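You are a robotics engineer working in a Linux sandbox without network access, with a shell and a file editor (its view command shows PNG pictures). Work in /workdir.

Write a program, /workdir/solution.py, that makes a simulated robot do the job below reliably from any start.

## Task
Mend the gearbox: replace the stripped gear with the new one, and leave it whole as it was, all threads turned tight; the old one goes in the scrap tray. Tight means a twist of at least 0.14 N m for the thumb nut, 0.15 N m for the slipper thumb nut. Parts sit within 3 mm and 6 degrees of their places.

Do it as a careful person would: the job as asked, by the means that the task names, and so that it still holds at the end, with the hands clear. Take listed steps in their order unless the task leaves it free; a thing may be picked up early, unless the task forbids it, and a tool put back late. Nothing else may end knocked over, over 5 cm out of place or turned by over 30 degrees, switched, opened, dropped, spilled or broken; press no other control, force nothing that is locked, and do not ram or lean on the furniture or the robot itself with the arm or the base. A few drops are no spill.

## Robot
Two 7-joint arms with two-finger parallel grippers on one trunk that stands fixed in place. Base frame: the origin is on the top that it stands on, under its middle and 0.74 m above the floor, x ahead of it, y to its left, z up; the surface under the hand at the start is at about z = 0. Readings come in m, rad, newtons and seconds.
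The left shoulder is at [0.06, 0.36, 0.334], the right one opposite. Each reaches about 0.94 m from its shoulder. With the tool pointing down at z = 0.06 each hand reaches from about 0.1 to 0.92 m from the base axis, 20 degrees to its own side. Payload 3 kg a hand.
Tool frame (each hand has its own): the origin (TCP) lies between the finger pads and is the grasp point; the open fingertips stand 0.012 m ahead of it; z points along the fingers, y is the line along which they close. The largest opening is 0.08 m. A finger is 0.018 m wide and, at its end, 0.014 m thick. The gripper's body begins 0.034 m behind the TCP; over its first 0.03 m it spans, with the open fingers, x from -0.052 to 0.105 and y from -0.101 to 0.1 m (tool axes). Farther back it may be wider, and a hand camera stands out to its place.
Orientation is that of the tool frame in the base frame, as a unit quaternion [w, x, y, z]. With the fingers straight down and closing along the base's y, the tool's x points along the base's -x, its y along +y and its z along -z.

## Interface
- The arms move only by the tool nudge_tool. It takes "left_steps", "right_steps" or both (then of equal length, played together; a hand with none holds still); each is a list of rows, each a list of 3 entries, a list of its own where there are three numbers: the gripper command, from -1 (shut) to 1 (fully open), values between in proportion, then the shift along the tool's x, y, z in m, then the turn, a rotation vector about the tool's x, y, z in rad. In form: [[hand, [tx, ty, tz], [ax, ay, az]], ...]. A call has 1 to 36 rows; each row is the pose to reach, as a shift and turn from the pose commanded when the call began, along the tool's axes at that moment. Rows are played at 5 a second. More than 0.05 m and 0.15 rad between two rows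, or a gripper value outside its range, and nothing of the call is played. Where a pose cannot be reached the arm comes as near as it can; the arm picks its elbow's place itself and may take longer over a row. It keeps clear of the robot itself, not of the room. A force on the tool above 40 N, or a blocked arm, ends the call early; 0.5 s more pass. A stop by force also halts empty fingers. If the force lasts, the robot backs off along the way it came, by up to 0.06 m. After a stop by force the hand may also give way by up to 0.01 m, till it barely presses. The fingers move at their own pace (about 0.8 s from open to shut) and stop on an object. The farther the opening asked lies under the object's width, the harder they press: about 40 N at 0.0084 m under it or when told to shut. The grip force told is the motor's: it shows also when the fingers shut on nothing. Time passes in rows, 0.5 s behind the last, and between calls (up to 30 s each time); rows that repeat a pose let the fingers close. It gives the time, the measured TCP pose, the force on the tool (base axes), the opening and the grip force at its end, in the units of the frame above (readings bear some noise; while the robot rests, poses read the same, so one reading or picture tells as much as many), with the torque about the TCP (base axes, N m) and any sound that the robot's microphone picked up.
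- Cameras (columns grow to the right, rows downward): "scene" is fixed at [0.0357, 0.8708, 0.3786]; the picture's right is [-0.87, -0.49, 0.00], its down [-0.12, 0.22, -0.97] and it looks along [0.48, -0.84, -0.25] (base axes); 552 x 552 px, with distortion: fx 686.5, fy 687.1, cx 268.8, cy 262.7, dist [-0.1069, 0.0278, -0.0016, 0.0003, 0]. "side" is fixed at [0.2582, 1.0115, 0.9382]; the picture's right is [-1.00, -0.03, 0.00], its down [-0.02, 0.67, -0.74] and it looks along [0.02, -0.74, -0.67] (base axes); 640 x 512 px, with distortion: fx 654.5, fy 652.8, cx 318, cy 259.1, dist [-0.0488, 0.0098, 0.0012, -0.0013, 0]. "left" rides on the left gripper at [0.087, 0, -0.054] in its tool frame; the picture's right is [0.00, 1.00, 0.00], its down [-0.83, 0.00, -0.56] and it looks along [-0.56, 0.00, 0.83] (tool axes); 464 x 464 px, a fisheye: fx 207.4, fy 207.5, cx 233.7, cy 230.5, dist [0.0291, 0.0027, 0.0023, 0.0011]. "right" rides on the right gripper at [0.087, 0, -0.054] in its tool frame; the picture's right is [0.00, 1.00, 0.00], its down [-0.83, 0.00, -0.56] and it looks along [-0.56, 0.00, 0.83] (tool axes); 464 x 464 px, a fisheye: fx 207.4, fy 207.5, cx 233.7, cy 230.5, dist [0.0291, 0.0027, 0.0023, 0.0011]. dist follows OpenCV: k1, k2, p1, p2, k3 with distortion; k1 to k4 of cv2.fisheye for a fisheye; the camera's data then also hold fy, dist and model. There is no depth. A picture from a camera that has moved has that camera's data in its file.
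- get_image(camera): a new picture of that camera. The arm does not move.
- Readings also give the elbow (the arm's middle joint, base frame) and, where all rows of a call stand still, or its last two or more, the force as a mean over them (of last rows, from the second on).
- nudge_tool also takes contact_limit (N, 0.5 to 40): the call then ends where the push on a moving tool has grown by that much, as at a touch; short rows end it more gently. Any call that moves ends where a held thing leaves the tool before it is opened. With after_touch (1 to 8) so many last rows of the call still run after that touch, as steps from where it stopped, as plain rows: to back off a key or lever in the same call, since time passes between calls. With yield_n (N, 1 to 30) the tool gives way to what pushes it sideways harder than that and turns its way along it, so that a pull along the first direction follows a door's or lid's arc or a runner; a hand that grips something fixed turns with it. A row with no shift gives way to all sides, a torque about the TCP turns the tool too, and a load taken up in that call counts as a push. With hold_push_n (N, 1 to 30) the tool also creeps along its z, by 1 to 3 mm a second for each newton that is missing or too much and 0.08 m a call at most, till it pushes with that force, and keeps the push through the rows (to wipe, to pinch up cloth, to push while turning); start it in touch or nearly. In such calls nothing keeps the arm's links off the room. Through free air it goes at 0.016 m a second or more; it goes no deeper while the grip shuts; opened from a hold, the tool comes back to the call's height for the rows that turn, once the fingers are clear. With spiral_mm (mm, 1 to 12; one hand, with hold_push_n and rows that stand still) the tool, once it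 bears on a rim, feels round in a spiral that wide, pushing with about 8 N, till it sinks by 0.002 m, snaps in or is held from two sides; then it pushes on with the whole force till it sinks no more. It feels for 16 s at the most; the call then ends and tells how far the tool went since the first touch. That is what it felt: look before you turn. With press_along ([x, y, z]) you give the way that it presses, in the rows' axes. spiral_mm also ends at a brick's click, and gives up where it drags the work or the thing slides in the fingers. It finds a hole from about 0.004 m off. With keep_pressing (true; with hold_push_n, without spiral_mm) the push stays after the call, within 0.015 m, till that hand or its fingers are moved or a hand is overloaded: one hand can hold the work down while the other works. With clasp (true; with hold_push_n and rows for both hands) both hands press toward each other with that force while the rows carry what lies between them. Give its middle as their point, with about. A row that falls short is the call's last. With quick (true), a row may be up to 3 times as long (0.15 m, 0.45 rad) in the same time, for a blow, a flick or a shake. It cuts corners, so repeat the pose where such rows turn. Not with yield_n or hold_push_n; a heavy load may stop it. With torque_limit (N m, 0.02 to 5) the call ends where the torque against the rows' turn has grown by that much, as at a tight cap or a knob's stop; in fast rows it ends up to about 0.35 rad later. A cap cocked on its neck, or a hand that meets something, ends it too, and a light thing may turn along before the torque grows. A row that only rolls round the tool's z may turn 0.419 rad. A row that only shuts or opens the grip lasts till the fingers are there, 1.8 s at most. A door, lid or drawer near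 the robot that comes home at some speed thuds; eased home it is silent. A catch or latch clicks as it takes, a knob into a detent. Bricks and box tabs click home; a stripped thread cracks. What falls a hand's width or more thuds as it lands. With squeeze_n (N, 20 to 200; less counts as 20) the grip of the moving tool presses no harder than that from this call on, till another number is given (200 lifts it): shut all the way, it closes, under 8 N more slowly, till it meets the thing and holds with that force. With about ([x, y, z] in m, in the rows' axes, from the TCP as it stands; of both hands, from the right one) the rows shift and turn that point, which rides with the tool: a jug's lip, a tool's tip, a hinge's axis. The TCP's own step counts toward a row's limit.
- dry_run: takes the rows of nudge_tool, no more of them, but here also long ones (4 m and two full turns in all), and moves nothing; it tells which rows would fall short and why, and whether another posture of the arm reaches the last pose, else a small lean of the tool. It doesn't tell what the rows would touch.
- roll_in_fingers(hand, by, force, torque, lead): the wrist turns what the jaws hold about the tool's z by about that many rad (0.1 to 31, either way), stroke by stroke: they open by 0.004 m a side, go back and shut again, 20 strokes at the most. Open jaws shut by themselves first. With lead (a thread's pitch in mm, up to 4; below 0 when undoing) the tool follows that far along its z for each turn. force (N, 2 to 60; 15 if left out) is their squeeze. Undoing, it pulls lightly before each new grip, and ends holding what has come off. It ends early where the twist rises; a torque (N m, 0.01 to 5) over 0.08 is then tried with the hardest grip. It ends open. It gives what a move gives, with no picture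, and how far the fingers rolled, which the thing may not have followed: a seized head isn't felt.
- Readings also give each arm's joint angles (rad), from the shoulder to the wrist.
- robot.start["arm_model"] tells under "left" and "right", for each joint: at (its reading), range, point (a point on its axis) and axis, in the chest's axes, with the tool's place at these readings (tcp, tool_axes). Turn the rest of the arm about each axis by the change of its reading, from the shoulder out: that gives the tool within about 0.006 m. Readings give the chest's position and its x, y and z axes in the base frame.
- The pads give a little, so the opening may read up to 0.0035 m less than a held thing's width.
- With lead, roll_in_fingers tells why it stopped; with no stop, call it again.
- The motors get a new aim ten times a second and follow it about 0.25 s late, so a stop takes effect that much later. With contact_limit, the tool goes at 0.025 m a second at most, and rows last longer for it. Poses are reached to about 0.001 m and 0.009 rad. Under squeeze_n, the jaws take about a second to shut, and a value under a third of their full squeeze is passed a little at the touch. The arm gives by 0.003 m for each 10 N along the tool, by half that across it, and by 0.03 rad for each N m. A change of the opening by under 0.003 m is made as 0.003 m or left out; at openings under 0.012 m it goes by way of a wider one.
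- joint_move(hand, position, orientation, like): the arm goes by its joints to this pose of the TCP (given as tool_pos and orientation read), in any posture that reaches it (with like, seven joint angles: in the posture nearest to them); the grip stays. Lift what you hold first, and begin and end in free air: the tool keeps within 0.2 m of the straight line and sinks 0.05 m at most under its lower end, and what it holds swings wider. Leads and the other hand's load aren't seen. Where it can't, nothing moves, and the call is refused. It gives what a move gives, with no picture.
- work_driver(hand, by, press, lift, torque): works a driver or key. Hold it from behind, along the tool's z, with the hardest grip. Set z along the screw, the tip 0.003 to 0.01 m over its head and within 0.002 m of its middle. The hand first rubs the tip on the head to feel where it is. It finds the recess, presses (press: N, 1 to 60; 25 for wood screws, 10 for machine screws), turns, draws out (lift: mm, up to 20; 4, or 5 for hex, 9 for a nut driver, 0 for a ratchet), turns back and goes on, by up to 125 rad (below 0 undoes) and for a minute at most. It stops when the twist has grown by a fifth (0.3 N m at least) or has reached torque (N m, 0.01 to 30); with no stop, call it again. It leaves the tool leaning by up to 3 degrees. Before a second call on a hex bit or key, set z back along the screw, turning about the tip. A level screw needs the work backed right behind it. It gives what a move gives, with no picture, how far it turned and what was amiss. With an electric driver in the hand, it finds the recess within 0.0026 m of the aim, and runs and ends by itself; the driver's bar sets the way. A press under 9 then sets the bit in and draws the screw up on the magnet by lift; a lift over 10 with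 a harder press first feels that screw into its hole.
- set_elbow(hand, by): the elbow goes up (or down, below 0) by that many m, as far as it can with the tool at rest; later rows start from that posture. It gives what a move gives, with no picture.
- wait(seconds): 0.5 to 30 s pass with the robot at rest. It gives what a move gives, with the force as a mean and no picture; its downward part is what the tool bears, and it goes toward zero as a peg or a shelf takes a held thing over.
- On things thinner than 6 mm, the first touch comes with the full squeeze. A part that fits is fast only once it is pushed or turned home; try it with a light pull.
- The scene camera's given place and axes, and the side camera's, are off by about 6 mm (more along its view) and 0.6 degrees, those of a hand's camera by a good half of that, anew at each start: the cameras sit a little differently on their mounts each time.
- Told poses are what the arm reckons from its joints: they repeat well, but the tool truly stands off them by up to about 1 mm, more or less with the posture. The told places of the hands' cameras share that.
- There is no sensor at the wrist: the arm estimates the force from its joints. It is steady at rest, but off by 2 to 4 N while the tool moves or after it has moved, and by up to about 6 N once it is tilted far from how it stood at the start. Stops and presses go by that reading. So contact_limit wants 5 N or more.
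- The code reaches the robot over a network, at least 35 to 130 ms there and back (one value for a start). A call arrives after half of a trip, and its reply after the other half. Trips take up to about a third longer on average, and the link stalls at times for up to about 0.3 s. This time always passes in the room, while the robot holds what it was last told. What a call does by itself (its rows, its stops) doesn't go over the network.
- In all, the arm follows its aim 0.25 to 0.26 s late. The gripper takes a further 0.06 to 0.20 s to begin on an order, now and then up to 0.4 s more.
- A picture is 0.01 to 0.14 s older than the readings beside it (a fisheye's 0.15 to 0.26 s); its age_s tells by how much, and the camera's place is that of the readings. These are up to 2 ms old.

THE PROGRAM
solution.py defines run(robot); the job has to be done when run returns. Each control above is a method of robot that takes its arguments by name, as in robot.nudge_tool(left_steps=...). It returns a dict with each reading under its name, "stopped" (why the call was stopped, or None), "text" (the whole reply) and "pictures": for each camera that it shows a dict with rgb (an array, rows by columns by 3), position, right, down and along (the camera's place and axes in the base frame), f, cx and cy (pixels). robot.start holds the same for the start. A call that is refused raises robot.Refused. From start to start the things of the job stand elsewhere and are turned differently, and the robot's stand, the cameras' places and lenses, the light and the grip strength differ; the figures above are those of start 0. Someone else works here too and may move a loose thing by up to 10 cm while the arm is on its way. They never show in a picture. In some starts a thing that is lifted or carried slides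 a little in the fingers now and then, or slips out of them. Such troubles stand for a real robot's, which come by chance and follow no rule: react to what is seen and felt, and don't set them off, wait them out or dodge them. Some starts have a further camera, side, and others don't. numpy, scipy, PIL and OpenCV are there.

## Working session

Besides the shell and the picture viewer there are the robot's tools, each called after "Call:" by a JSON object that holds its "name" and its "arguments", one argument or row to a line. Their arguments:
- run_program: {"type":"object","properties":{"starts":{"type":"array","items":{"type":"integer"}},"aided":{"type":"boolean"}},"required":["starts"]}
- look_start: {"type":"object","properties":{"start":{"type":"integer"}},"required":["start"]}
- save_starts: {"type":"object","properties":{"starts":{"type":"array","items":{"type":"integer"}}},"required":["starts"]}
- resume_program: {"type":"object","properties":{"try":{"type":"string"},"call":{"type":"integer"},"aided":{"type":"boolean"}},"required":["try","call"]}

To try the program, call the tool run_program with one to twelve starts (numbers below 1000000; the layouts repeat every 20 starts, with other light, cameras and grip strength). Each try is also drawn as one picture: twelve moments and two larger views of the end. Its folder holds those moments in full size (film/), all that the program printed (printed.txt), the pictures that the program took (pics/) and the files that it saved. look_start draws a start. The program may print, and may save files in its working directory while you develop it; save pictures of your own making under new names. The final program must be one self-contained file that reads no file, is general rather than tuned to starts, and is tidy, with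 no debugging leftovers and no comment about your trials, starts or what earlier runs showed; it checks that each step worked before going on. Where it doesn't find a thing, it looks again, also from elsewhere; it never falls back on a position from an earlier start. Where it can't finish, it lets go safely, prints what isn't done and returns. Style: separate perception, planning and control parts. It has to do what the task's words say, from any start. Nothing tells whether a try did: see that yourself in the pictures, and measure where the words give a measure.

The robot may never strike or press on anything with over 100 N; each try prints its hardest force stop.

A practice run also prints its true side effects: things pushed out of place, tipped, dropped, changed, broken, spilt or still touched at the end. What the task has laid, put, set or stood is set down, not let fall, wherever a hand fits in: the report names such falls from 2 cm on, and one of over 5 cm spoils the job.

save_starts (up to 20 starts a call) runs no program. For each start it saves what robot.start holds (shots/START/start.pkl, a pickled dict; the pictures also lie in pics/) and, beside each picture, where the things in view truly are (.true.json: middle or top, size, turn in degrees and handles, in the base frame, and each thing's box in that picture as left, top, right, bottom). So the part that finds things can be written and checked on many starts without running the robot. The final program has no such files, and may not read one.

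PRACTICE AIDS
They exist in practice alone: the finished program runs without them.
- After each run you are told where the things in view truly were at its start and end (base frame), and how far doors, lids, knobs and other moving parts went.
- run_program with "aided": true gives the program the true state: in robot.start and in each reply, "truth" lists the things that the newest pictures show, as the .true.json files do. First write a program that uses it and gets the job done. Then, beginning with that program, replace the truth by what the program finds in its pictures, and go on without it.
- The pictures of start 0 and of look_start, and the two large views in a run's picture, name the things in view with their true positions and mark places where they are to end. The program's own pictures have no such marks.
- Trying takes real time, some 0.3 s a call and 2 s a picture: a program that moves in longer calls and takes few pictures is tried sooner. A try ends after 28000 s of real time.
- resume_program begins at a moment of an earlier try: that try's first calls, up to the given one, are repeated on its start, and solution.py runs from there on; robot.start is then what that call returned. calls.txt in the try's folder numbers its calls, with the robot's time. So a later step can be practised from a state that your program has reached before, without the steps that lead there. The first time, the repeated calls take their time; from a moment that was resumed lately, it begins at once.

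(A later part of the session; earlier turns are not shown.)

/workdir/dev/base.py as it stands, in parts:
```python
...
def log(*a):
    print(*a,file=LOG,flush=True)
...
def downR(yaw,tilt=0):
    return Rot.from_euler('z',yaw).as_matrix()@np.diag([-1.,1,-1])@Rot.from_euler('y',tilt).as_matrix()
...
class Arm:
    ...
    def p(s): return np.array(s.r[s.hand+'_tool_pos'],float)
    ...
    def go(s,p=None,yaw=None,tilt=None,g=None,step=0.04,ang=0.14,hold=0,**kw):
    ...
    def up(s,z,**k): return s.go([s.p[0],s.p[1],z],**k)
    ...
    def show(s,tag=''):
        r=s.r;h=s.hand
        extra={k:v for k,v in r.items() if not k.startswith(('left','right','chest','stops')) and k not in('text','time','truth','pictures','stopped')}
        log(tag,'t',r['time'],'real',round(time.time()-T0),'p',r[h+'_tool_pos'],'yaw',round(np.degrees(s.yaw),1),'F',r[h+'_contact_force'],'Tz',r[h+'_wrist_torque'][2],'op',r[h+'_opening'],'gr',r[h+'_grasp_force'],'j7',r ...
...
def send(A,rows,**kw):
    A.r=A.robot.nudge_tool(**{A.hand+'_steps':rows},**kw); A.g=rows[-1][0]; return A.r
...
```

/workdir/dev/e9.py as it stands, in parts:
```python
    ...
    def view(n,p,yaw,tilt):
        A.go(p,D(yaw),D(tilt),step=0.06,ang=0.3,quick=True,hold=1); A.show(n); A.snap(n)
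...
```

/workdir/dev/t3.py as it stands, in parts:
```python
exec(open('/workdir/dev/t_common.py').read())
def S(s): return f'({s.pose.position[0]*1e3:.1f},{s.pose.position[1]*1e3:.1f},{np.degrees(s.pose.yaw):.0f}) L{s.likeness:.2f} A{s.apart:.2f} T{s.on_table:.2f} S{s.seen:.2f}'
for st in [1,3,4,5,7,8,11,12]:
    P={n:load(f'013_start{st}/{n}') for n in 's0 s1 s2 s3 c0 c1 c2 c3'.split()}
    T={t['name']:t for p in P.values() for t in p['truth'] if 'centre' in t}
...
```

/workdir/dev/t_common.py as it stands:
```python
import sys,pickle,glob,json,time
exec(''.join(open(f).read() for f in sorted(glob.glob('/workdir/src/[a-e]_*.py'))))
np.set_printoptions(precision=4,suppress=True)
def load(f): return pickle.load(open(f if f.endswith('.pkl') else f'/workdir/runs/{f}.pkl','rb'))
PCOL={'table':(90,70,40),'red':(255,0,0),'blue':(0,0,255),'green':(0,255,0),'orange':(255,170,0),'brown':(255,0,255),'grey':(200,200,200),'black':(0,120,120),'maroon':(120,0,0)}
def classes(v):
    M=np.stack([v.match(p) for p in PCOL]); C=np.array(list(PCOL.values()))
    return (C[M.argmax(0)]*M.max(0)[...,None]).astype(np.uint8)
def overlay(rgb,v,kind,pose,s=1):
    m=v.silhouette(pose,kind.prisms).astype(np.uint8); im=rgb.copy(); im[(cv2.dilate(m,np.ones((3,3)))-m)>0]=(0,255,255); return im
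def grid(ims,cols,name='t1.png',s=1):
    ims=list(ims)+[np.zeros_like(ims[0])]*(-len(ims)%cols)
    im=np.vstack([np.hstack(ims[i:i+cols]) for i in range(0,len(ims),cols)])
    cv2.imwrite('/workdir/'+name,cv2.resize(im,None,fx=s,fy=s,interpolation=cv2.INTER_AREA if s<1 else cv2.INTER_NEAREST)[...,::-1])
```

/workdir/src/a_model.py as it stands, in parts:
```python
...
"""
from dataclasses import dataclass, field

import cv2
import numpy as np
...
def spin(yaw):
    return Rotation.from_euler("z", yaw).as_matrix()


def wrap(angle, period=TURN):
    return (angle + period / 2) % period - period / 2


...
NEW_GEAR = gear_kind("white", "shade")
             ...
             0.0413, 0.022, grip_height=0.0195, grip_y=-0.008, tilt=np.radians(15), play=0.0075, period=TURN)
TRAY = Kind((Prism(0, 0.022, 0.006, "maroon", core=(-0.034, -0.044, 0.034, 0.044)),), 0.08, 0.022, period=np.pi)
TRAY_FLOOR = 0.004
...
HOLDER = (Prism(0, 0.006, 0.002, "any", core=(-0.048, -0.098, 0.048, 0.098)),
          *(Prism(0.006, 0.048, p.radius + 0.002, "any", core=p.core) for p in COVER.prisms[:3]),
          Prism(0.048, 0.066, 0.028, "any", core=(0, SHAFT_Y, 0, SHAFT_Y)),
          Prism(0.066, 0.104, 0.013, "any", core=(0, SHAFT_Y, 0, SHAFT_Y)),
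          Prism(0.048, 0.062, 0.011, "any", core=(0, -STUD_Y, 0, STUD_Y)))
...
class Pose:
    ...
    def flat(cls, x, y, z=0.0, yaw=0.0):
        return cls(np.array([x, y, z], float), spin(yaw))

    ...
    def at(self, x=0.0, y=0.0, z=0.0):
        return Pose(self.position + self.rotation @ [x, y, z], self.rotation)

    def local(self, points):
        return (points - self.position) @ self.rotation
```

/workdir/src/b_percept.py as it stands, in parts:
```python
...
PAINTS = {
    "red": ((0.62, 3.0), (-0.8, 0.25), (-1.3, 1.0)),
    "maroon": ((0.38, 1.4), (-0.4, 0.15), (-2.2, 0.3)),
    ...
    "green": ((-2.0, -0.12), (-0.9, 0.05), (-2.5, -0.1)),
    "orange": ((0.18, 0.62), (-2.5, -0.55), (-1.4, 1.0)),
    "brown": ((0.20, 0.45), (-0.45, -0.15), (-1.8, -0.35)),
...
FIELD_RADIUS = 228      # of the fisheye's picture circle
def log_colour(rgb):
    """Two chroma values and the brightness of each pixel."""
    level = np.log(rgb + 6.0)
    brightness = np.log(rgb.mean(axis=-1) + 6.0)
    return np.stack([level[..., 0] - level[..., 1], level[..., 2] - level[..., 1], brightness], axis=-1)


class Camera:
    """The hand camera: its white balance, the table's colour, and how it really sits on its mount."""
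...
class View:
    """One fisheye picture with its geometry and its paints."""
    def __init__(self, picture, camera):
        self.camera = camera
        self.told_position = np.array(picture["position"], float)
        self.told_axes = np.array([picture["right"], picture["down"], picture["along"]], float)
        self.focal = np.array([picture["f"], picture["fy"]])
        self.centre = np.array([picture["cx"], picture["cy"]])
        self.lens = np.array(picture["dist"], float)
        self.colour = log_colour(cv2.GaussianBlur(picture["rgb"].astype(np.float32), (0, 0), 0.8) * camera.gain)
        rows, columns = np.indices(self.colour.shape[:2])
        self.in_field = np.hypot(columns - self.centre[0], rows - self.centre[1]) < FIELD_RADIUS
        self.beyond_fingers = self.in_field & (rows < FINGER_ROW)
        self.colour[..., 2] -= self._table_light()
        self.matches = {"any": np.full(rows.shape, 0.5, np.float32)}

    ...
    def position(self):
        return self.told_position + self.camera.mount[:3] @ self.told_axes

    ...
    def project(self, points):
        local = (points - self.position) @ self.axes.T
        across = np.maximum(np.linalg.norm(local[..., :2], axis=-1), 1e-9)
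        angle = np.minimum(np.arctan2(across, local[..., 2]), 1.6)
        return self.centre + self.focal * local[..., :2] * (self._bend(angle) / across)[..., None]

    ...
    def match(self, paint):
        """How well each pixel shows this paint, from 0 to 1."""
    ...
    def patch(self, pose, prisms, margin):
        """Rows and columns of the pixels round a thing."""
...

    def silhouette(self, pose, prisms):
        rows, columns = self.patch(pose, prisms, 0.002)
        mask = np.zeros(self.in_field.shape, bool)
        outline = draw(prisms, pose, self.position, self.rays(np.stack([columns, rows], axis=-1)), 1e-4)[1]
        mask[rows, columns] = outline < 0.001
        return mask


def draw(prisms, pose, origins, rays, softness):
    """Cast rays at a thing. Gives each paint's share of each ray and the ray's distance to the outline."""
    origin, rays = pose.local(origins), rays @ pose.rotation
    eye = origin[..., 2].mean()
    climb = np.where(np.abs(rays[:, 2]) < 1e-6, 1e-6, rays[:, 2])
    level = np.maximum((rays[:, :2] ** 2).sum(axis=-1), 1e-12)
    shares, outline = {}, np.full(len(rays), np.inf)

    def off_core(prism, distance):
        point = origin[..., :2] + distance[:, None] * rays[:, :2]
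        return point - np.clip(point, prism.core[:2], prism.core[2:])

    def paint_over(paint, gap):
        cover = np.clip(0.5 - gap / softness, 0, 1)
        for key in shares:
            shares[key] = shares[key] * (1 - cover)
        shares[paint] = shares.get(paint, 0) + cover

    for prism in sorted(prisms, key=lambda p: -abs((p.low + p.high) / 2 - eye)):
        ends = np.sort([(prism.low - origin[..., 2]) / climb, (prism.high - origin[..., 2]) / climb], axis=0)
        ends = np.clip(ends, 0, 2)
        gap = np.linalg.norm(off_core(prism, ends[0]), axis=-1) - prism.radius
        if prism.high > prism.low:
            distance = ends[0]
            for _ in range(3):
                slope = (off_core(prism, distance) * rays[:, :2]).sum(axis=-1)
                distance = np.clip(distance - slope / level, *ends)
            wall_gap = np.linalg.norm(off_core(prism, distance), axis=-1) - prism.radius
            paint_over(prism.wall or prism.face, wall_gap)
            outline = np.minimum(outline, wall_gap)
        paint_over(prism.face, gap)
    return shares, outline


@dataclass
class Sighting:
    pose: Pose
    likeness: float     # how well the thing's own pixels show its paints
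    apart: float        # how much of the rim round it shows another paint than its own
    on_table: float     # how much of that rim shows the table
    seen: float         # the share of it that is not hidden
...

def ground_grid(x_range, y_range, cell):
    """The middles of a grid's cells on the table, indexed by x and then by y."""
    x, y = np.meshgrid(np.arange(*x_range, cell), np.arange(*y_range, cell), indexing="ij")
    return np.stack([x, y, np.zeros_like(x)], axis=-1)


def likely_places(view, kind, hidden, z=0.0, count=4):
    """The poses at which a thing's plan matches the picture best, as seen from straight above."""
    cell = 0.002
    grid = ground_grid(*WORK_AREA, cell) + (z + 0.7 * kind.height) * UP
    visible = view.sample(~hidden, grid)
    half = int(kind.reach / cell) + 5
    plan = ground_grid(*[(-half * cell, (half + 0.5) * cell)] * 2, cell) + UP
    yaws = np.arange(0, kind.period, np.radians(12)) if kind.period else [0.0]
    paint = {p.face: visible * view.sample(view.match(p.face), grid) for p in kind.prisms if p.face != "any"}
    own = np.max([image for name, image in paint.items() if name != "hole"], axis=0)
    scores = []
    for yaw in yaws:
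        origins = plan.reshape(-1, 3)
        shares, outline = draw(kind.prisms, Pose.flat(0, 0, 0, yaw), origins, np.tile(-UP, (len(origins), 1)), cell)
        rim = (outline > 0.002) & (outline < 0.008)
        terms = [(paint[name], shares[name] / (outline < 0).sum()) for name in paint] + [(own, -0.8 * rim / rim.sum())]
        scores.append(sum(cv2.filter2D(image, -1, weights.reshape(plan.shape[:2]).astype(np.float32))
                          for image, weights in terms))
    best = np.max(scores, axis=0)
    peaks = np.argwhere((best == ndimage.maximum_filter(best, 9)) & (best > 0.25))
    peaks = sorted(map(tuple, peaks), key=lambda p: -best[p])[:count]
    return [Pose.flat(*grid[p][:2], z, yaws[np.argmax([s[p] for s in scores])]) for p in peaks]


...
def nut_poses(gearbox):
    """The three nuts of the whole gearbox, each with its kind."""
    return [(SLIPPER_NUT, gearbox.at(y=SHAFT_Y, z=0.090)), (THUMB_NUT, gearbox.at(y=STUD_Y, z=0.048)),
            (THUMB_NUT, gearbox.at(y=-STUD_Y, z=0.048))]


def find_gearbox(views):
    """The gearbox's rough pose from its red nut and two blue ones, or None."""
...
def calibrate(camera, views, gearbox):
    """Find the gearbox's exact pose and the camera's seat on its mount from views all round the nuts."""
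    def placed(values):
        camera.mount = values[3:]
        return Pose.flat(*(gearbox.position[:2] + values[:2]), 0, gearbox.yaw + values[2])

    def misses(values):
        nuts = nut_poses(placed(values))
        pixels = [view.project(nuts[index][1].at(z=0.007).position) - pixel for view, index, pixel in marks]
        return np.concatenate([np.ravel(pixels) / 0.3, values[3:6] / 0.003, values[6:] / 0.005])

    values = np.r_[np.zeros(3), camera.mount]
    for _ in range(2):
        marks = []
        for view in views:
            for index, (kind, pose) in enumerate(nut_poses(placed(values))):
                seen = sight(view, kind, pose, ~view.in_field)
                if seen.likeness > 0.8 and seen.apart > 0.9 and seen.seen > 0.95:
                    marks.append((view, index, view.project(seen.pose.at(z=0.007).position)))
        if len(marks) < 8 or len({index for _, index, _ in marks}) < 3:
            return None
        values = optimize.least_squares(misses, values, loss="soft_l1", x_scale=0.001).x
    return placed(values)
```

View /workdir/t1.png

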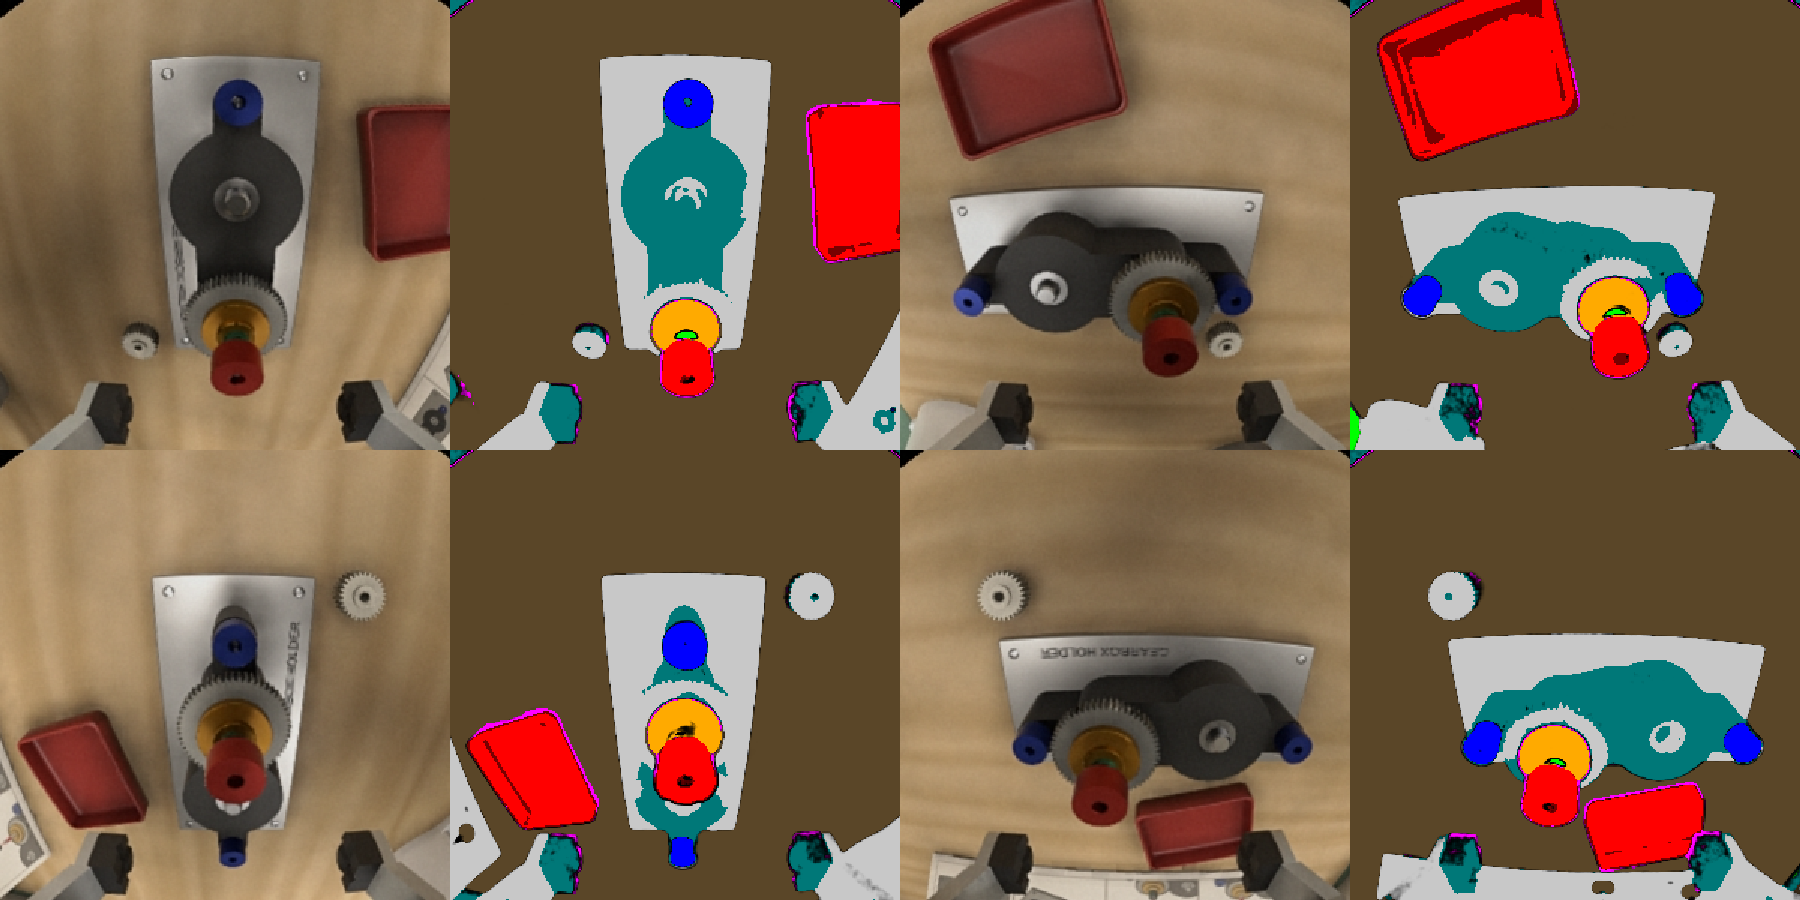

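```bash
cd /workdir; python3 - <<'E'
s=open('src/b_percept.py').read()
old=s[s.index('    "red": (('):s.index('    "orange": ((')]
s=s.replace(old,'''    "red": ((0.42, 3.0), (-0.45, 0.25), (-3.0, 1.0)),
    "blue": ((-0.6, 0.2), (0.24, 3.0), (-3.0, 1.0)),
    "green": ((-2.0, -0.12), (-0.9, 0.05), (-3.0, -0.1)),
''')
s=s.replace('"orange": ((0.18, 0.62), (-2.5, -0.55), (-1.4, 1.0))','"orange": ((0.18, 0.62), (-2.5, -0.55), (-2.0, 1.0))')
s=s.replace('''        self.colour = log_colour(cv2.GaussianBlur(picture["rgb"].astype(np.float32), (0, 0), 0.8) * camera.gain)
''','''        self.rgb = cv2.GaussianBlur(picture["rgb"].astype(np.float32), (0, 0), 0.8) * camera.gain
        self.colour = log_colour(self.rgb)
''')
s=s.replace('''    def silhouette(self, pose, prisms):
        rows, columns = self.patch(pose, prisms, 0.002)''','''    def silhouette(self, pose, prisms):
        rows, columns = self.patch(pose, prisms, 0.001)''').replace("mask[rows, columns] = outline < 0.001","mask[rows, columns] = outline < 0")
old=s[s.index('def draw('):s.index('def ground_grid')]
new='''def draw(prisms, pose, origins, rays, softness):
    """Cast rays at a thing. Gives each surface's share of each ray and the ray's distance to the outline.

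    A surface is named by its paint and by whether it is a wall.
    """
    origin, rays = pose.local(origins), rays @ pose.rotation
    eye = origin[..., 2].mean()
    climb = np.where(np.abs(rays[:, 2]) < 1e-6, 1e-6, rays[:, 2])
    level = np.maximum((rays[:, :2] ** 2).sum(axis=-1), 1e-12)
    shares, outline = {}, np.full(len(rays), np.inf)

    def off_core(prism, distance):
        point = origin[..., :2] + distance[:, None] * rays[:, :2]
        return point - np.clip(point, prism.core[:2], prism.core[2:])

    def paint_over(surface, gap):
        cover = np.clip(0.5 - gap / softness, 0, 1)
        for other in shares:
            shares[other] = shares[other] * (1 - cover)
        shares[surface] = shares.get(surface, 0) + cover

    for _, layer in groupby(sorted(prisms, key=lambda p: -abs((p.low + p.high) / 2 - eye)), lambda p: (p.low, p.high)):
        faces = []
        for prism in layer:
            ends = np.sort([(prism.low - origin[..., 2]) / climb, (prism.high - origin[..., 2]) / climb], axis=0)
            ends = np.clip(ends, 0, 2)
            faces.append((prism.face, np.linalg.norm(off_core(prism, ends[0]), axis=-1) - prism.radius))
            if prism.high > prism.low:
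                distance = ends[0]
                for _ in range(3 if any(prism.core) else 1):
                    slope = (off_core(prism, distance) * rays[:, :2]).sum(axis=-1)
                    distance = np.clip(distance - slope / level, *ends)
                gap = np.linalg.norm(off_core(prism, distance), axis=-1) - prism.radius
                paint_over((prism.wall or prism.face, True), gap)
                outline = np.minimum(outline, gap)
        for paint, gap in faces:
            paint_over((paint, False), gap)
    return shares, outline


@dataclass
class Sighting:
    pose: Pose
    likeness: float     # how well the thing's own pixels show its paints
    apart: float        # how much of the rim round it shows another paint than its own
    on_table: float     # how much of that rim shows the table
    seen: float         # the share of it that is not hidden

    @property
    def score(self):
        return self.likeness * self.apart


class Fit:
    """Fits a thing's drawn outline and paints to a picture."""

    def __init__(self, view, kind, pose, hidden, margin=0.009):
        rows, columns = view.patch(pose, kind.prisms, margin)
        chosen = np.random.default_rng(0).permutation(len(rows))[:5000]
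        self.view, self.kind = view, kind
        self.pixels = rows[chosen], columns[chosen]
        self.rays = view.rays(np.stack(self.pixels[::-1], axis=-1))
        self.visible = 1.0 - hidden[self.pixels]
        self.softness = 2.5 * np.linalg.norm(pose.position - view.position) / view.focal[0]
        paints = {p.face for p in kind.prisms} | {p.wall for p in kind.prisms if p.wall} | {"table"}
        self.match = {paint: view.match(paint)[self.pixels] for paint in paints}
        self.own = np.max([self.match[paint] for paint in paints - {"table", "any", "hole", "shade"}], axis=0)
        self.ground = np.maximum(self.match["table"], 0.5 - 0.3 * self.own)

    def drawn(self, pose):
        return draw(self.kind.prisms, pose, self.view.position, self.rays, self.softness)

    def gain(self, pose):
        """How much better the thing at this pose explains the pixels than its absence does."""
        return sum((share * self.visible) @ (self.match[paint] - self.ground)
                   for (paint, _), share in self.drawn(pose)[0].items())

    def settle(self, pose_of, steps):
        """The pose_of(values) that suits the paints best, searched from zero with these first steps."""
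        simplex = np.vstack([np.zeros(len(steps)), np.eye(len(steps))])
        best = optimize.minimize(lambda x: -self.gain(pose_of(x * steps)), simplex[0], method="Nelder-Mead",
                                 options={"initial_simplex": simplex, "xatol": 0.05, "fatol": 1.0, "maxfev": 150})
        return pose_of(best.x * steps)

    def polish(self, pose_of, steps):
        """The nearby pose_of(values) that gives the picture best, with each surface's colour left free."""
        covered = ndimage.binary_dilation(self.view.silhouette(pose_of(0 * steps), self.kind.prisms), iterations=3)
        nearest = ndimage.distance_transform_edt(covered, return_distances=False, return_indices=True)
        behind = self.view.rgb[tuple(nearest[:, self.pixels[0], self.pixels[1]])]
        weight = (self.visible * covered[self.pixels])[:, None]

        def misses(x):
            shares = np.stack(list(self.drawn(pose_of(x * steps))[0].values()), axis=-1)
            wanted = weight * (self.view.rgb[self.pixels] - (1 - shares.sum(axis=1, keepdims=True)) * behind)
            shares = weight * shares
            colours = np.linalg.solve(shares.T @ shares + 1e-3 * np.eye(shares.shape[1]), shares.T @ wanted)
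            return (wanted - shares @ colours).ravel()

        best = optimize.least_squares(misses, 0 * steps, bounds=(-0.7, 0.7), diff_step=None, xtol=0.01, max_nfev=8)
        return pose_of(best.x * steps)

    def judge(self, pose):
        shares, outline = self.drawn(pose)
        telling = [(paint, share * self.visible) for (paint, _), share in shares.items() if paint not in ("any", "shade")]
        likeness = sum(share @ self.match[paint] for paint, share in telling) / (sum(s.sum() for _, s in telling) + 1e-6)
        rim = self.visible * (outline > self.softness) * (outline < self.softness + 0.004)
        rim = rim / (rim.sum() + 1e-6)
        ends = self.view.project(np.array([pose.at(y=y).position for y in (-self.kind.reach, self.kind.reach)]))
        in_field = np.linalg.norm(ends - self.view.centre, axis=-1).max() < FIELD_RADIUS
        seen = in_field * self.visible[outline < 0].sum() / max((outline < 0).sum(), 1)
        return Sighting(pose, likeness, 1 - rim @ self.own, rim @ self.match["table"], seen)


def sight(view, kind, guess, hidden):
    """Look for a thing that rests on a level face within a few millimetres of the guess."""
    def shifted(start):
        return lambda x: Pose(start.position + [x[0], x[1], 0], spin(x[2:].sum()) @ start.rotation)

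    steps = np.array([0.003, 0.003, 0.05] if kind.period else [0.003, 0.003])
    pose = guess
    for _ in range(2):
        fit, start = Fit(view, kind, pose, hidden), pose
        pose = fit.settle(shifted(start), steps)
        if np.linalg.norm(pose.position - start.position) < 0.003:
            break
    sighting = fit.judge(pose)
    if sighting.score > 0.6:
        sighting.pose = fit.polish(shifted(pose), steps)
    return sighting


'''
s=s.replace(old,new)
s=s.replace("terms = [(paint[name], shares[name] / (outline < 0).sum()) for name in paint] + [(own, -0.8 * rim / rim.sum())]","terms = [(paint[name], shares[name, False] / (outline < 0).sum()) for name in paint]\n        terms.append((own, -0.8 * rim / rim.sum()))")
s=s.replace("if seen.likeness > 0.8 and seen.apart > 0.9 and seen.seen > 0.95:","if seen.likeness > 0.75 and seen.apart > 0.95 and seen.seen > 0.95:")
open('src/b_percept.py','w').write(s)
s=open('src/a_model.py').read()
s=s.replace('"maroon"','"red"').replace("from dataclasses import dataclass, field\n","from dataclasses import dataclass, field\nfrom itertools import groupby\n")
open('src/a_model.py','w').write(s)
s=open('dev/t_common.py').read().replace(",'maroon':(120,0,0)","")+'''
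def S(s): return f'({s.pose.position[0]*1e3:.1f},{s.pose.position[1]*1e3:.1f},{np.degrees(s.pose.yaw):.0f}) L{s.likeness:.2f} A{s.apart:.2f} T{s.on_table:.2f} S{s.seen:.2f}'
'''
open('dev/t_common.py','w').write(s)
E
cat > dev/t4.py <<'E'
exec(open('/workdir/dev/t_common.py').read())
np.set_printoptions(precision=1)
for st in [1,3,4,5,7,8,11,12]:
    P={n:load(f'013_start{st}/{n}') for n in 's0 s1 s2 s3 c0 c1 c2 c3'.split()}
    T={t['name']:t for p in P.values() for t in p['truth'] if 'centre' in t}; c=np.array(T['gear cover']['centre'])
    cam=Camera(P['s0']); V={n:View(p,cam) for n,p in P.items()}
    g=find_gearbox([V[n] for n in 's0 s1 s2 s3'.split()]); t0=time.time()
    G=calibrate(cam,list(V.values()),g)
    print(st,'fine',(G.position-c)[:2]*1e3,round(np.degrees(G.yaw),2),'mount',cam.mount*1e3,round(time.time()-t0,1))
    R=[]
    for n,v in V.items():
        o=[]
        for kind,pose in nut_poses(G):
            s=sight(v,kind,pose,~v.in_field); d=v.project(s.pose.position)-v.project(pose.position); o.append(f'{d} L{s.likeness:.2f} A{s.apart:.2f}')
            if s.likeness>.75 and s.apart>.95: R.append(d)
        if st==12: print('  ',n,*o)
    o=[]
    for n,v in V.items():
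        s=sight(v,NEW_GEAR,Pose.flat(*T['new gear']['centre'][:2]),~v.in_field|v.silhouette(G,HOLDER))
        if s.score>.7 and s.seen>.9: o+=[n,(s.pose.position-T['new gear']['centre'])[:2]*1e3]
    print('   n',len(R),'rms %.2f'%np.sqrt(np.mean(np.square(R))),*o)
E
python3 dev/t4.py
```

```text
1 fine [ 0.  -0.7] 0.37 mount [-4.4  1.7 -0.   3.  -2.7  5. ] 5.9
   n 18 rms 0.56 s0 [ 0.8 -2.6] s1 [ 0.4 -1.4] s2 [ 1.1 -1.6] s3 [-0.4 -2.5] c1 [-1.  -5.7]
3 fine [-0.1 -0.1] 0.41 mount [ -2.2   1.2   0.6   5.3 -10.    2.4] 5.7
   n 17 rms 0.44 s0 [-1.9  1.2] s1 [-1.3 -0.1] s3 [-0.9 -0.6] c0 [-1.2 -0.2] c2 [-0.8 -0.4] c3 [-1.2  0.4]
4 fine [0.7 1. ] 0.1 mount [-2.   0.7 -3.4  1.6 -8.9  2.5] 5.2
   n 19 rms 0.51 s0 [1.  0.9] s1 [1.8 1.6] s2 [2.6 0.9] s3 [0.6 2. ] c0 [1.8 0.1] c1 [ 1.2 -1.1] c3 [1.  1.2]
5 fine [0.2 0.3] 0.38 mount [-2.7 -0.9 -1.5  3.7 -7.5  2.2] 5.1
   n 17 rms 0.41 s0 [1.7 0.3] s1 [-0.5  0.1] s2 [0.5 0.1] s3 [ 0.2 -1.7] c1 [ 0.6 -2.3]
7 fine [1.  0.3] 0.3 mount [-3.6 -2.1  7.   1.5 -7.5  0.4] 5.6
   n 20 rms 0.43 s0 [0.9 0.7] s1 [-0.   0.2] s2 [ 0.  -1.8] s3 [ 1.8 -1.7] c0 [ 2.1 -1.9] c1 [ 2.9 -3. ]
8 fine [0.3 0.1] 0.14 mount [-5.3  1.9  2.6  4.7 -3.   2. ] 5.9
   n 18 rms 0.47 s0 [-0.2 -0.4] s1 [-0.5  1.5] s2 [-2.2  0.8] s3 [-1.2 -0.2] c0 [-0.2  0.3] c1 [-2.1  0.3] c2 [-1.3 -1.1] c3 [ 2.2 -0.5]
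11 fine [0.2 0.3] 0.3 mount [-1.3 -1.6  5.7  3.9  2.9 -5. ] 5.6
   n 19 rms 0.58 s0 [-1.1  0.9] s1 [-1.5  1.1] s2 [-0.8  1. ] s3 [ 0.1 -0.4] c0 [-0.7 -0.2] c1 [ 0.1 -0.5] c2 [-0.  -0.1] c3 [0.4 0.8]
12 fine [-0.2 -0.8] 0.27 mount [ -3.2   0.3 -10.9   2.  -13.4   0.1] 5.9
   s0 [ 0.3 -0.2] L0.72 A1.00 [-0.4 -0.1] L0.79 A1.00 [1.  0.3] L0.87 A1.00
   s1 [0.1 0.3] L0.76 A1.00 [ 0.1 -0.3] L0.67 A1.00 [0.2 0.3] L0.96 A1.00
   s2 [-0.2 -0.1] L0.77 A1.00 [ 0.5 -0.9] L0.83 A1.00 [-0.9 -0.2] L0.90 A1.00
   s3 [-0.3  0.5] L0.74 A1.00 [-0.5 -0. ] L0.91 A1.00 [-0.5  0.9] L0.16 A1.00
   c0 [-0.2  0.4] L0.87 A1.00 [-0.1  0.5] L0.94 A1.00 [-1.3  3.1] L0.03 A1.00
   c1 [ 0.1 -0.1] L0.89 A1.00 [-0.1 -0.8] L0.89 A1.00 [-0.1 -0.2] L0.87 A1.00
   c2 [ 0.1 -0.1] L0.89 A1.00 [-0.1 -0.2] L0.80 A1.00 [-0.1 -0.2] L0.94 A1.00
   c3 [0.3 0.1] L0.86 A0.95 [ 0.1 -0.3] L0.87 A1.00 [ 0.2 -0.6] L0.87 A1.00
   n 19 rms 0.39 s0 [-1.7 -0.2] s1 [-1.2 -0.4] s2 [-1.  -0.1] s3 [-0.7 -1. ] c0 [-0.5 -0.5] c1 [-0.2 -0.9] c2 [ 0.2 -1.4] c3 [ 0.  -1.1]
```

```bash
cd /workdir
cut -c1-190 runs/012_start0/log.txt | head -50; grep -h -m3 "Tz\|spiral" runs/011_start0/log.txt | cut -c1-330; grep -A22 -m1 "yaw.*Tz" runs/011_start0/log.txt | cut -c1-200 | head -30
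```

```text
turn t 877.0 real 394 p [0.3103, 0.1311, 0.106] yaw -6.7 F [1.0, 6.4, -3.5] Tz 0.14 op 0.0235 gr 18.7 j7 1.133  
[(0.1, 55.0)]
turn t 885.5 real 412 p [0.3094, 0.1311, 0.1064] yaw -6.4 F [-5.3, 4.1, 0.5] Tz 0.08 op 0.023 gr 17.4 j7 1.136  
[(0.1, 157.0)]
turn t 894.1 real 429 p [0.31, 0.131, 0.1048] yaw -6.3 F [-3.3, 3.2, -2.3] Tz 0.21 op 0.0235 gr 17.8 j7 1.145  
[(0.099, -101.0)]
turn t 902.2 real 447 p [0.3096, 0.1313, 0.1041] yaw -7.0 F [-3.0, 1.4, -2.2] Tz 0.13 op 0.023 gr 18.8 j7 1.141  
[(0.098, 5.0)]
turn t 911.4 real 469 p [0.3099, 0.131, 0.1036] yaw -6.8 F [-2.4, 7.3, -0.4] Tz 0.09 op 0.0233 gr 18.7 j7 1.131  
[(0.097, 106.0)]
turn t 920.1 real 490 p [0.3104, 0.1311, 0.1026] yaw 1.1 F [1.0, 2.2, -1.7] Tz 0.15 op 0.023 gr 17.4 j7 1.009 stopped in row 11 (right hand): the torque grew by the amount asked; the command
[(0.097, -134.0)]
   yaw -1.6 Tz 0.32 [(0.097, -136.0)]  
   yaw -5.2 Tz 0.31   
   yaw -8.6 Tz 0.19 [(0.097, -139.0)]  
   yaw -12.2 Tz 0.18   
   yaw -15.4 Tz 0.14 [(0.097, -139.0)]  
   yaw -19.1 Tz 0.14   
   yaw -22.6 Tz 0.15 [(0.097, -139.0)]  
   yaw -26.2 Tz 0.27   
   yaw -29.4 Tz 0.04 [(0.097, -139.0)]  
   yaw -32.8 Tz 0.08   
[(0.097, -139.0)]
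hard
   yaw 166.4 Tz 0.39 [(0.097, -145.0)]  
   yaw 160.5 Tz 0.53   
   yaw 155.2 Tz 0.39 [(0.097, -156.0)]  
   yaw 149.4 Tz 0.54   
   yaw 143.5 Tz 0.4 [(0.097, -162.0)]  
   yaw 137.5 Tz 0.42   
   yaw 131.8 Tz 0.27 [(0.097, -162.0)]  
   yaw 126.0 Tz 0.12   
   yaw 120.7 Tz 0.44 [(0.097, -162.0)]  
   yaw 115.0 Tz 0.56   
   yaw 109.1 Tz 0.34 [(0.097, -163.0)]  
   yaw 103.1 Tz 0.29   
turn t 695.4 real 179 p [0.31, 0.24, 0.0636] yaw -6.1 F [-2.0, 2.2, 0.1] Tz 0.05 op 0.0192 gr 39.9 j7 0.784  
turn t 703.5 real 194 p [0.3096, 0.2401, 0.063] yaw -6.3 F [-3.6, 0.5, -1.2] Tz 0.13 op 0.019 gr 40.3 j7 0.787  
turn t 711.8 real 214 p [0.3096, 0.24, 0.0634] yaw -6.4 F [-0.1, 3.7, -2.3] Tz 0.12 op 0.019 gr 39.9 j7 0.787  
turn t 695.4 real 179 p [0.31, 0.24, 0.0636] yaw -6.1 F [-2.0, 2.2, 0.1] Tz 0.05 op 0.0192 gr 39.9 j7 0.784  
turn t 703.5 real 194 p [0.3096, 0.2401, 0.063] yaw -6.3 F [-3.6, 0.5, -1.2] Tz 0.13 op 0.019 gr 40.3 j7 0.787  
turn t 711.8 real 214 p [0.3096, 0.24, 0.0634] yaw -6.4 F [-0.1, 3.7, -2.3] Tz 0.12 op 0.019 gr 39.9 j7 0.787  
turn t 718.6 real 227 p [0.3101, 0.24, 0.0627] yaw 169.9 F [1.0, 3.6, 0.0] Tz 0.02 op 0.0192 gr 39.7 j7 -2.262 stopped in row 4 (right hand): the torque grew by the amount asked; the commanded pose is
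   yaw 167.5 Tz 0.01 [([0.31, 0.24, 0.056], -126.0)] None []
   yaw 165.3 Tz 0.07  None []
   yaw 162.9 Tz 0.16  None []
   yaw 160.7 Tz 0.11 [([0.31, 0.24, 0.056], -133.0)] None []
   yaw 158.4 Tz 0.08  None []
   yaw 156.1 Tz 0.11  None []
   yaw 153.9 Tz 0.11 [([0.31, 0.24, 0.056], -140.0)] None []
   yaw 151.6 Tz 0.18  None []
   yaw 149.4 Tz 0.18  None []
   yaw 146.6 Tz 0.15 [([0.31, 0.24, 0.056], -147.0)] None []
   yaw 144.7 Tz 0.13  None []
   yaw 142.4 Tz 0.09  None []
   yaw 140.2 Tz 0.08 [([0.31, 0.24, 0.056], -153.0)] None []
[([0.31, 0.24, 0.056], -153.0)]
inner t 746.4 real 296 p [0.3111, 0.1315, 0.1208] yaw 90.2 F [-1.2, 4.1, -2.7] Tz 0.03 op 0.0384 gr 39.4 j7 -1.016  
spiral t 752.8 real 309 p [0.31, 0.1305, 0.0662] yaw 90.2 F [-0.3, 2.2, -1.1] Tz 0.12 op 0.0384 gr 39.9 j7 -1.08 stopped in row 10 (right hand): it sank and bears again, or is held from two sides; the
[-0.0012, -0.0007, -0.0502]
     T inner slipper plate [0.31, 0.131, 0.053] [0.04, 0.04, 0.01] -82.0 0 [0.048, 0.058] {}
spur t 764.1 real 328 p [0.3095, 0.133, 0.1163] yaw 90.2 F [0.6, 2.0, -0.5] Tz 0.18 op 0.054 gr 39.3 j7 -0.955  
```

```bash
cd /workdir; grep -h "^roll" runs/0*/log.txt | cut -c1-700; grep -h "commanded pose" runs/0*/log.txt | sed 's/.*stopped in/stopped in/' | cut -c1-260 | sed 's/row [0-9]*/row N/; s/{.*//' | sort | uniq -c; grep -n "roll" runs/011_start0/calls.txt | tail -3; cut -c1-200 runs/007_start0/log.txt | head -24
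```

```text
roll t 263.7 pos [0.1739, 0.1553, 0.3094] rv [ 0.004  0.    -0.436] F [-1.5, 1.5, -1.6] Tz -0.05 open 0.0 grip 19.8 j7 -3.644 stop the jaws are shut, and hold nothing {'stops so far': '1, the hardest at 40 N', 'fingers rolled': 0.0, 'strokes': 0}
roll t 265.8 pos [0.1739, 0.1553, 0.3094] rv [ 0.004  0.    -0.436] F [-1.6, 1.5, -1.6] Tz -0.06 open 0.0 grip 19.8 j7 -3.644 stop the jaws are shut, and hold nothing {'stops so far': '1, the hardest at 40 N', 'fingers rolled': 0.0, 'strokes': 0}
roll t 267.9 pos [0.1739, 0.1553, 0.3094] rv [ 0.004  0.    -0.436] F [-1.6, 1.5, -1.7] Tz -0.05 open 0.0 grip 19.9 j7 -3.644 stop the jaws are shut, and hold nothing {'stops so far': '1, the hardest at 40 N', 'fingers rolled': 0.0, 'strokes': 0}
roll t 688.7 real 259 p [0.3113, 0.2413, 0.0588] yaw 251.5 F [-0.5, 1.0, -1.6] Tz 0.05 op 0.0374 gr 0.1 j7 -3.428 the twist at the wrist rose to the torque asked for {'fingers rolled': 0.035, 'strokes': 2}
roll t 859.3 real 528 p [0.3092, 0.1306, 0.1071] yaw 44.4 F [-0.5, 1.9, -0.3] Tz 0.08 op 0.036 gr 0.2 j7 0.321  {'fingers rolled': 6.004, 'strokes': 3}
     16 stopped in row N (right hand)': "the force on the tool changed by as much as was asked; the commanded pose now lies on the row's line, as far along as the tool got"}
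      7 stopped in row N (right hand)': 'it sank and bears again, or is held from two sides; the commanded pose is now the measured one'}
      1 stopped in row N (right hand)': 'the force on the tool passed its limit at 40 N (the readings are from after the stop); the commanded pose is now the measured one'}
      1 stopped in row N (right hand)': 'the force on the tool passed its limit at 45 N (the readings are from after the stop); the commanded pose is now the measured one'}
      3 stopped in row N (right hand)': 'the torque grew by the amount asked; the commanded pose is now the measured one'}
17:17 183.1 s roll_in_fingers
350:350 688.7 s roll_in_fingers
448:448 859.3 s roll_in_fingers
at cover t 394.2 real 237 p [0.3098, 0.1569, 0.0454] yaw 90.0 F [1.0, 3.0, -0.5] Tz 0.06 op 0.0557 gr 0.0 j7 -0.89  
grip t 395.7 real 240 p [0.3099, 0.1572, 0.0458] yaw 90.1 F [0.4, 1.9, -0.5] Tz 0.0 op 0.0413 gr 40.4 j7 -0.897  
lift t 397.4 real 246 p [0.3097, 0.1569, 0.0504] yaw 90.1 F [4.0, 10.8, -28.4] Tz -0.08 op 0.0413 gr 40.1 j7 -0.901  
lift t 398.2 real 248 p [0.3097, 0.157, 0.0499] yaw 90.1 F [2.2, 3.5, -6.5] Tz 0.05 op 0.0413 gr 39.8 j7 -0.899 stopped in row 2 (right hand): the force on the tool passed its limit at 45 N (the readi
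     T differential gear [0.31, 0.194, 0.034] [0.051, 0.051, 0.044] -90.0 0 [0.012, 0.056] {}
     T new gear [0.335, 0.323, 0.009] [0.027, 0.027, 0.017] 172.0 0 [0.0, 0.017] {}
     T gear cover [0.31, 0.165, 0.041] [0.172, 0.066, 0.022] -90.0 3 [0.026, 0.057] {}
     T slipper spur gear [0.18, 0.15, 0.004] [0.055, 0.055, 0.008] -90.0 0 [0.0, 0.008] {}
down t 401.5 real 259 p [0.3104, 0.159, 0.0493] yaw 90.0 F [-1.5, 1.5, -1.6] Tz -0.02 op 0.0413 gr 39.7 j7 -0.888 stopped in row 3 (right hand): the force on the tool changed by as much as was asked; 
     T differential gear [0.31, 0.194, 0.034] [0.051, 0.051, 0.044] -90.0 0 [0.012, 0.056] {}
     T new gear [0.335, 0.323, 0.009] [0.027, 0.027, 0.017] 172.0 0 [0.0, 0.017] {}
     T gear cover [0.31, 0.165, 0.037] [0.172, 0.066, 0.022] -90.0 0 [0.026, 0.048] {}
     T slipper spur gear [0.18, 0.15, 0.004] [0.055, 0.055, 0.008] -90.0 0 [0.0, 0.008] {}
     T differential gear [0.31, 0.194, 0.034] [0.051, 0.051, 0.044] -90.0 0 [0.012, 0.056] {}
     T new gear [0.335, 0.323, 0.009] [0.027, 0.027, 0.017] 172.0 0 [0.0, 0.017] {}
     T gear cover [0.31, 0.165, 0.037] [0.172, 0.066, 0.022] -90.0 0 [0.026, 0.048] {}
     T slipper spur gear [0.18, 0.15, 0.004] [0.055, 0.055, 0.008] -90.0 0 [0.0, 0.008] {}
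     T differential gear [0.31, 0.194, 0.034] [0.051, 0.051, 0.044] -90.0 0 [0.012, 0.056] {}
     T new gear [0.335, 0.323, 0.009] [0.027, 0.027, 0.017] 172.0 0 [0.0, 0.017] {}
     T gear cover [0.31, 0.165, 0.037] [0.172, 0.066, 0.022] -90.0 0 [0.026, 0.048] {}
     T slipper spur gear [0.18, 0.15, 0.004] [0.055, 0.055, 0.008] -90.0 0 [0.0, 0.008] {}
```

```bash
cd /workdir; cat > dev/e10.py <<'E'
def run(robot):
    L=Arm(robot,'left'); A=Arm(robot,'right'); D=np.radians
    L.go([0.35,0.62,0.40],0,0); A.r=L.r
    A.up(0.36); A.go([0.26,0.15,0.3],D(90),0); A.up(0.135); A.show('at')
    def dry(p,yaw,tilt):
        rows=[]; p0,R0,y0=A.p,A.R,A.yaw
        for q,y in [([p[0],p[1],0.135],(y0+yaw)/2),([p[0],p[1],0.135],yaw),(p,yaw)]:
            rows.append([0.0,[float(v) for v in R0.T@(np.array(q)-p0)],[float(v) for v in Rot.from_matrix(R0.T@downR(y,tilt)).as_rotvec()]])
        return robot.dry_run(right_steps=rows)
    t=time.time()
    for p,y in [([0.2,0.1,0.014],90),([0.089,0.166,0.02],0),([0.05,0.05,0.02],0)]:
        r=dry(p,D(y),D(15)); log({k:v for k,v in r.items()}); log(time.time()-t)
    for p in [(0.089,0.166),(0.12,0.0),(0.15,-0.08),(0.12,0.1),(0.15,0.25),(0.2,0.33),(0.335,0.323),(0.43,0.3),(0.29,-0.144),(0.5,0.0),(0.15,-0.18)]:
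        o=[]
        for y in [-60,-30,0,45,90,135,180,225,255]:
            r=dry([p[0],p[1],0.02],D(y),D(15)); o.append('%d:%s'%(y,'X' if 'short' in r['text'] and 'no row' not in r['text'].lower() else 'ok'))
        log(p,*o, r['text'][:200])
    # tracking test: relative rows only
    p=A.p.copy(); R=A.R.copy()
    rng=np.random.default_rng(0)
    for i in range(10):
        d=rng.uniform(-.02,.02,3); a=rng.uniform(-.4,.4)
        send(A,[[0,list(map(float,d)),[0,0,float(a)]]]*2); p=p+R@d; R=R@Rot.from_euler('z',a).as_matrix()
        log('track',np.round((A.p-p)*1e3,1),np.round(Rot.from_matrix(R.T@A.R).as_rotvec()*1e3,1),A.r['right_wrist_torque'])
    log(A.r['text'])
E
cat dev/base.py dev/e10.py > solution.py
```

```text
(no output)
```

Call:
{"name": "run_program", "arguments": {
  "starts": [8]
}}

```text
start 8: the program crashed; ended at 15 s after 107 calls; force stops 0; side effects: none; picture: runs/014_start8/film.png
truly, at the start (base frame, m): differential gear middle [0.26, 0.244, 0.034], turned -90.0 degrees; new gear middle [0.089, 0.166, 0.009], turned -137.0 degrees; gear cover middle [0.26, 0.215, 0.037], turned -90.0 degrees; slipper spur gear middle [0.26, 0.181, 0.062], turned -90.0 degrees; pressure plate middle [0.26, 0.181, 0.071], turned -90.0 degrees; slipper spring middle [0.26, 0.181, 0.083], turned -90.0 degrees; thumb nut middle [0.26, 0.29, 0.055], turned -90.0 degrees; thumb nut middle [0.26, 0.14, 0.055], turned -90.0 degrees; slipper thumb nut middle [0.26, 0.181, 0.097], turned -90.0 degrees; scrap tray top [0.239, -0.023, 0.004], turned 41.0 degrees; gearbox leaflet middle [0.502, 0.165, 0.133], turned -75.0 degrees; orange t-shirt middle [0.551, 0.64, 0.039], its own corners (two of the hem, then the upper outer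 ends) [[0.631, 0.636, 0.006], [0.556, 0.617, 0.005], [0.534, 0.739, 0.005], [0.612, 0.567, 0.007]], the middle of its top edge [0.461, 0.693, 0.005], 17% lying open; laundry tub middle [0.56, 0.65, 0.045], turned -90.0 degrees; red lead middle [0.375, -0.144, 0.003]
truly, at the end (base frame, m): differential gear middle [0.26, 0.244, 0.034], turned -90.0 degrees; new gear middle [0.089, 0.166, 0.009], turned -137.0 degrees; gear cover middle [0.26, 0.215, 0.037], turned -90.0 degrees; slipper spur gear middle [0.26, 0.181, 0.062], turned -90.0 degrees; pressure plate middle [0.26, 0.181, 0.071], turned -90.0 degrees; slipper spring middle [0.26, 0.181, 0.083], turned -90.0 degrees; thumb nut middle [0.26, 0.29, 0.055], turned -90.0 degrees; thumb nut middle [0.26, 0.14, 0.055], turned -90.0 degrees; slipper thumb nut middle [0.26, 0.181, 0.097], turned -90.0 degrees; scrap tray top [0.239, -0.023, 0.004], turned 41.0 degrees; scrap tray middle [0.239, -0.023, 0.011], turned 41.0 degrees; gearbox leaflet middle [0.502, 0.165, 0.133], turned -75.0 degrees; black lead middle [0.285, -0.144, 0.003]; white lead middle [0.195, -0.144, 0.003]; red lead middle [0.375, -0.144, 0.003]; black plug middle [0.263, -0.22, 0.006], turned -179.0 degrees
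Traceback (most recent call last):
  File "solution.py", line 98, in run
    send(A,[[0,list(map(float,d)),[0,0,float(a)]]]*2); p=p+R@d; R=R@Rot.from_euler('z',a).as_matrix()
    ~~~~^^^^^^^^^^^^^^^^^^^^^^^^^^^^^^^^^^^^^^^^^^^^^
  File "solution.py", line 72, in send
    A.r=A.robot.nudge_tool(**{A.hand+'_steps':rows},**kw); A.g=rows[-1][0]; return A.r
        ~~~~~~~~~~~~~~~~~~^^^^^^^^^^^^^^^^^^^^^^^^^^^^^^^
Refused: row 1 steps farther than a row can; nothing moved
```

```bash
cd /workdir; cut -c1-900 runs/014_start8/log.txt
```

```text
at t 7.0 real 10 p [0.2592, 0.1506, 0.1354] yaw 89.9 F [0.4, -0.3, 0.6] Tz 0.2 op 0.08 gr 0.1 j7 -0.215  
{'stopped': None, 'text': 'every row is in reach', 'every row is in reach': '', 'pictures': {}}
0.26410913467407227
{'stopped': None, 'text': 'right hand would fall short: row 1, 2, 3 (row 1: the arm would meet the other arm; short by 0.047 m and 0.227 rad; no clear posture reaches the last pose from here; it does with the tool turned by [0.175, 0.192, -0.052] rad about the base axes)', 'right hand would fall short': 'row 1, 2, 3 (row 1: the arm would meet the other arm; short by 0.047 m and 0.227 rad; no clear posture reaches the last pose from here; it does with the tool turned by [0.175, 0.192, -0.052] rad about the base axes)', 'pictures': {}}
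1.3152575492858887
{'stopped': None, 'text': "right hand would fall short: row 1, 2, 3 (row 1: the arm would meet the robot's body; short by 0.023 m and 0.087 rad; no clear posture reaches the last pose from here)", 'right hand would fall short': "row 1, 2, 3 (row 1: the arm would meet the robot's body; short by 0.023 m and 0.087 rad; no clear posture reaches the last pose from here)", 'pictures': {}}
2.638939380645752
(0.089, 0.166) -60:ok -30:X 0:X 45:X 90:X 135:X 180:X 225:X 255:X right hand would fall short: row 1, 2 (row 1: the arm would meet the other arm; short by 0.068 m and 0.576 rad; another posture of the arm reaches the last pose)
(0.12, 0.0) -60:ok -30:ok 0:ok 45:ok 90:X 135:ok 180:ok 225:ok 255:X right hand would fall short: row 3 (row 3: the arm would meet the robot's body; short by 0.052 m and 0.0 rad; no clear posture reaches the last pose from here; it does with the tool turned by [0.122, 
(0.15, -0.08) -60:ok -30:ok 0:ok 45:ok 90:ok 135:ok 180:ok 225:X 255:X right hand would fall short: row 2, 3 (row 2: joint 4 at its end (1 is at the shoulder); short by 0.001 m and 0.716 rad; another posture of the arm reaches the last pose)
(0.12, 0.1) -60:ok -30:ok 0:ok 45:ok 90:ok 135:ok 180:ok 225:ok 255:ok every row is in reach
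(0.15, 0.25) -60:X -30:X 0:X 45:X 90:X 135:X 180:X 225:X 255:X right hand would fall short: row 1, 2, 3 (row 1: the arm would meet the other arm; short by 0.077 m and 0.768 rad; no clear posture reaches the last pose from here)
(0.2, 0.33) -60:X -30:X 0:X 45:X 90:X 135:X 180:X 225:X 255:X right hand would fall short: row 1, 2, 3 (row 1: the arm would meet the other arm; short by 0.098 m and 0.75 rad; no clear posture reaches the last pose from here)
(0.335, 0.323) -60:ok -30:ok 0:ok 45:ok 90:ok 135:ok 180:ok 225:ok 255:ok every row is in reach
(0.43, 0.3) -60:ok -30:ok 0:X 45:X 90:X 135:ok 180:ok 225:ok 255:ok every row is in reach
(0.29, -0.144) -60:ok -30:ok 0:ok 45:ok 90:ok 135:ok 180:ok 225:X 255:X right hand would fall short: row 2, 3 (row 2: the arm would meet the robot's body; short by 0.0 m and 0.716 rad; another posture of the arm reaches the last pose)
(0.5, 0.0) -60:ok -30:ok 0:ok 45:ok 90:ok 135:ok 180:ok 225:ok 255:ok every row is in reach
(0.15, -0.18) -60:X -30:X 0:X 45:X 90:X 135:X 180:X 225:X 255:X right hand would fall short: row 1, 2, 3 (row 1: joint 4 at its end (1 is at the shoulder); short by 0.065 m and 0.262 rad; another posture of the arm reaches the last pose)
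```

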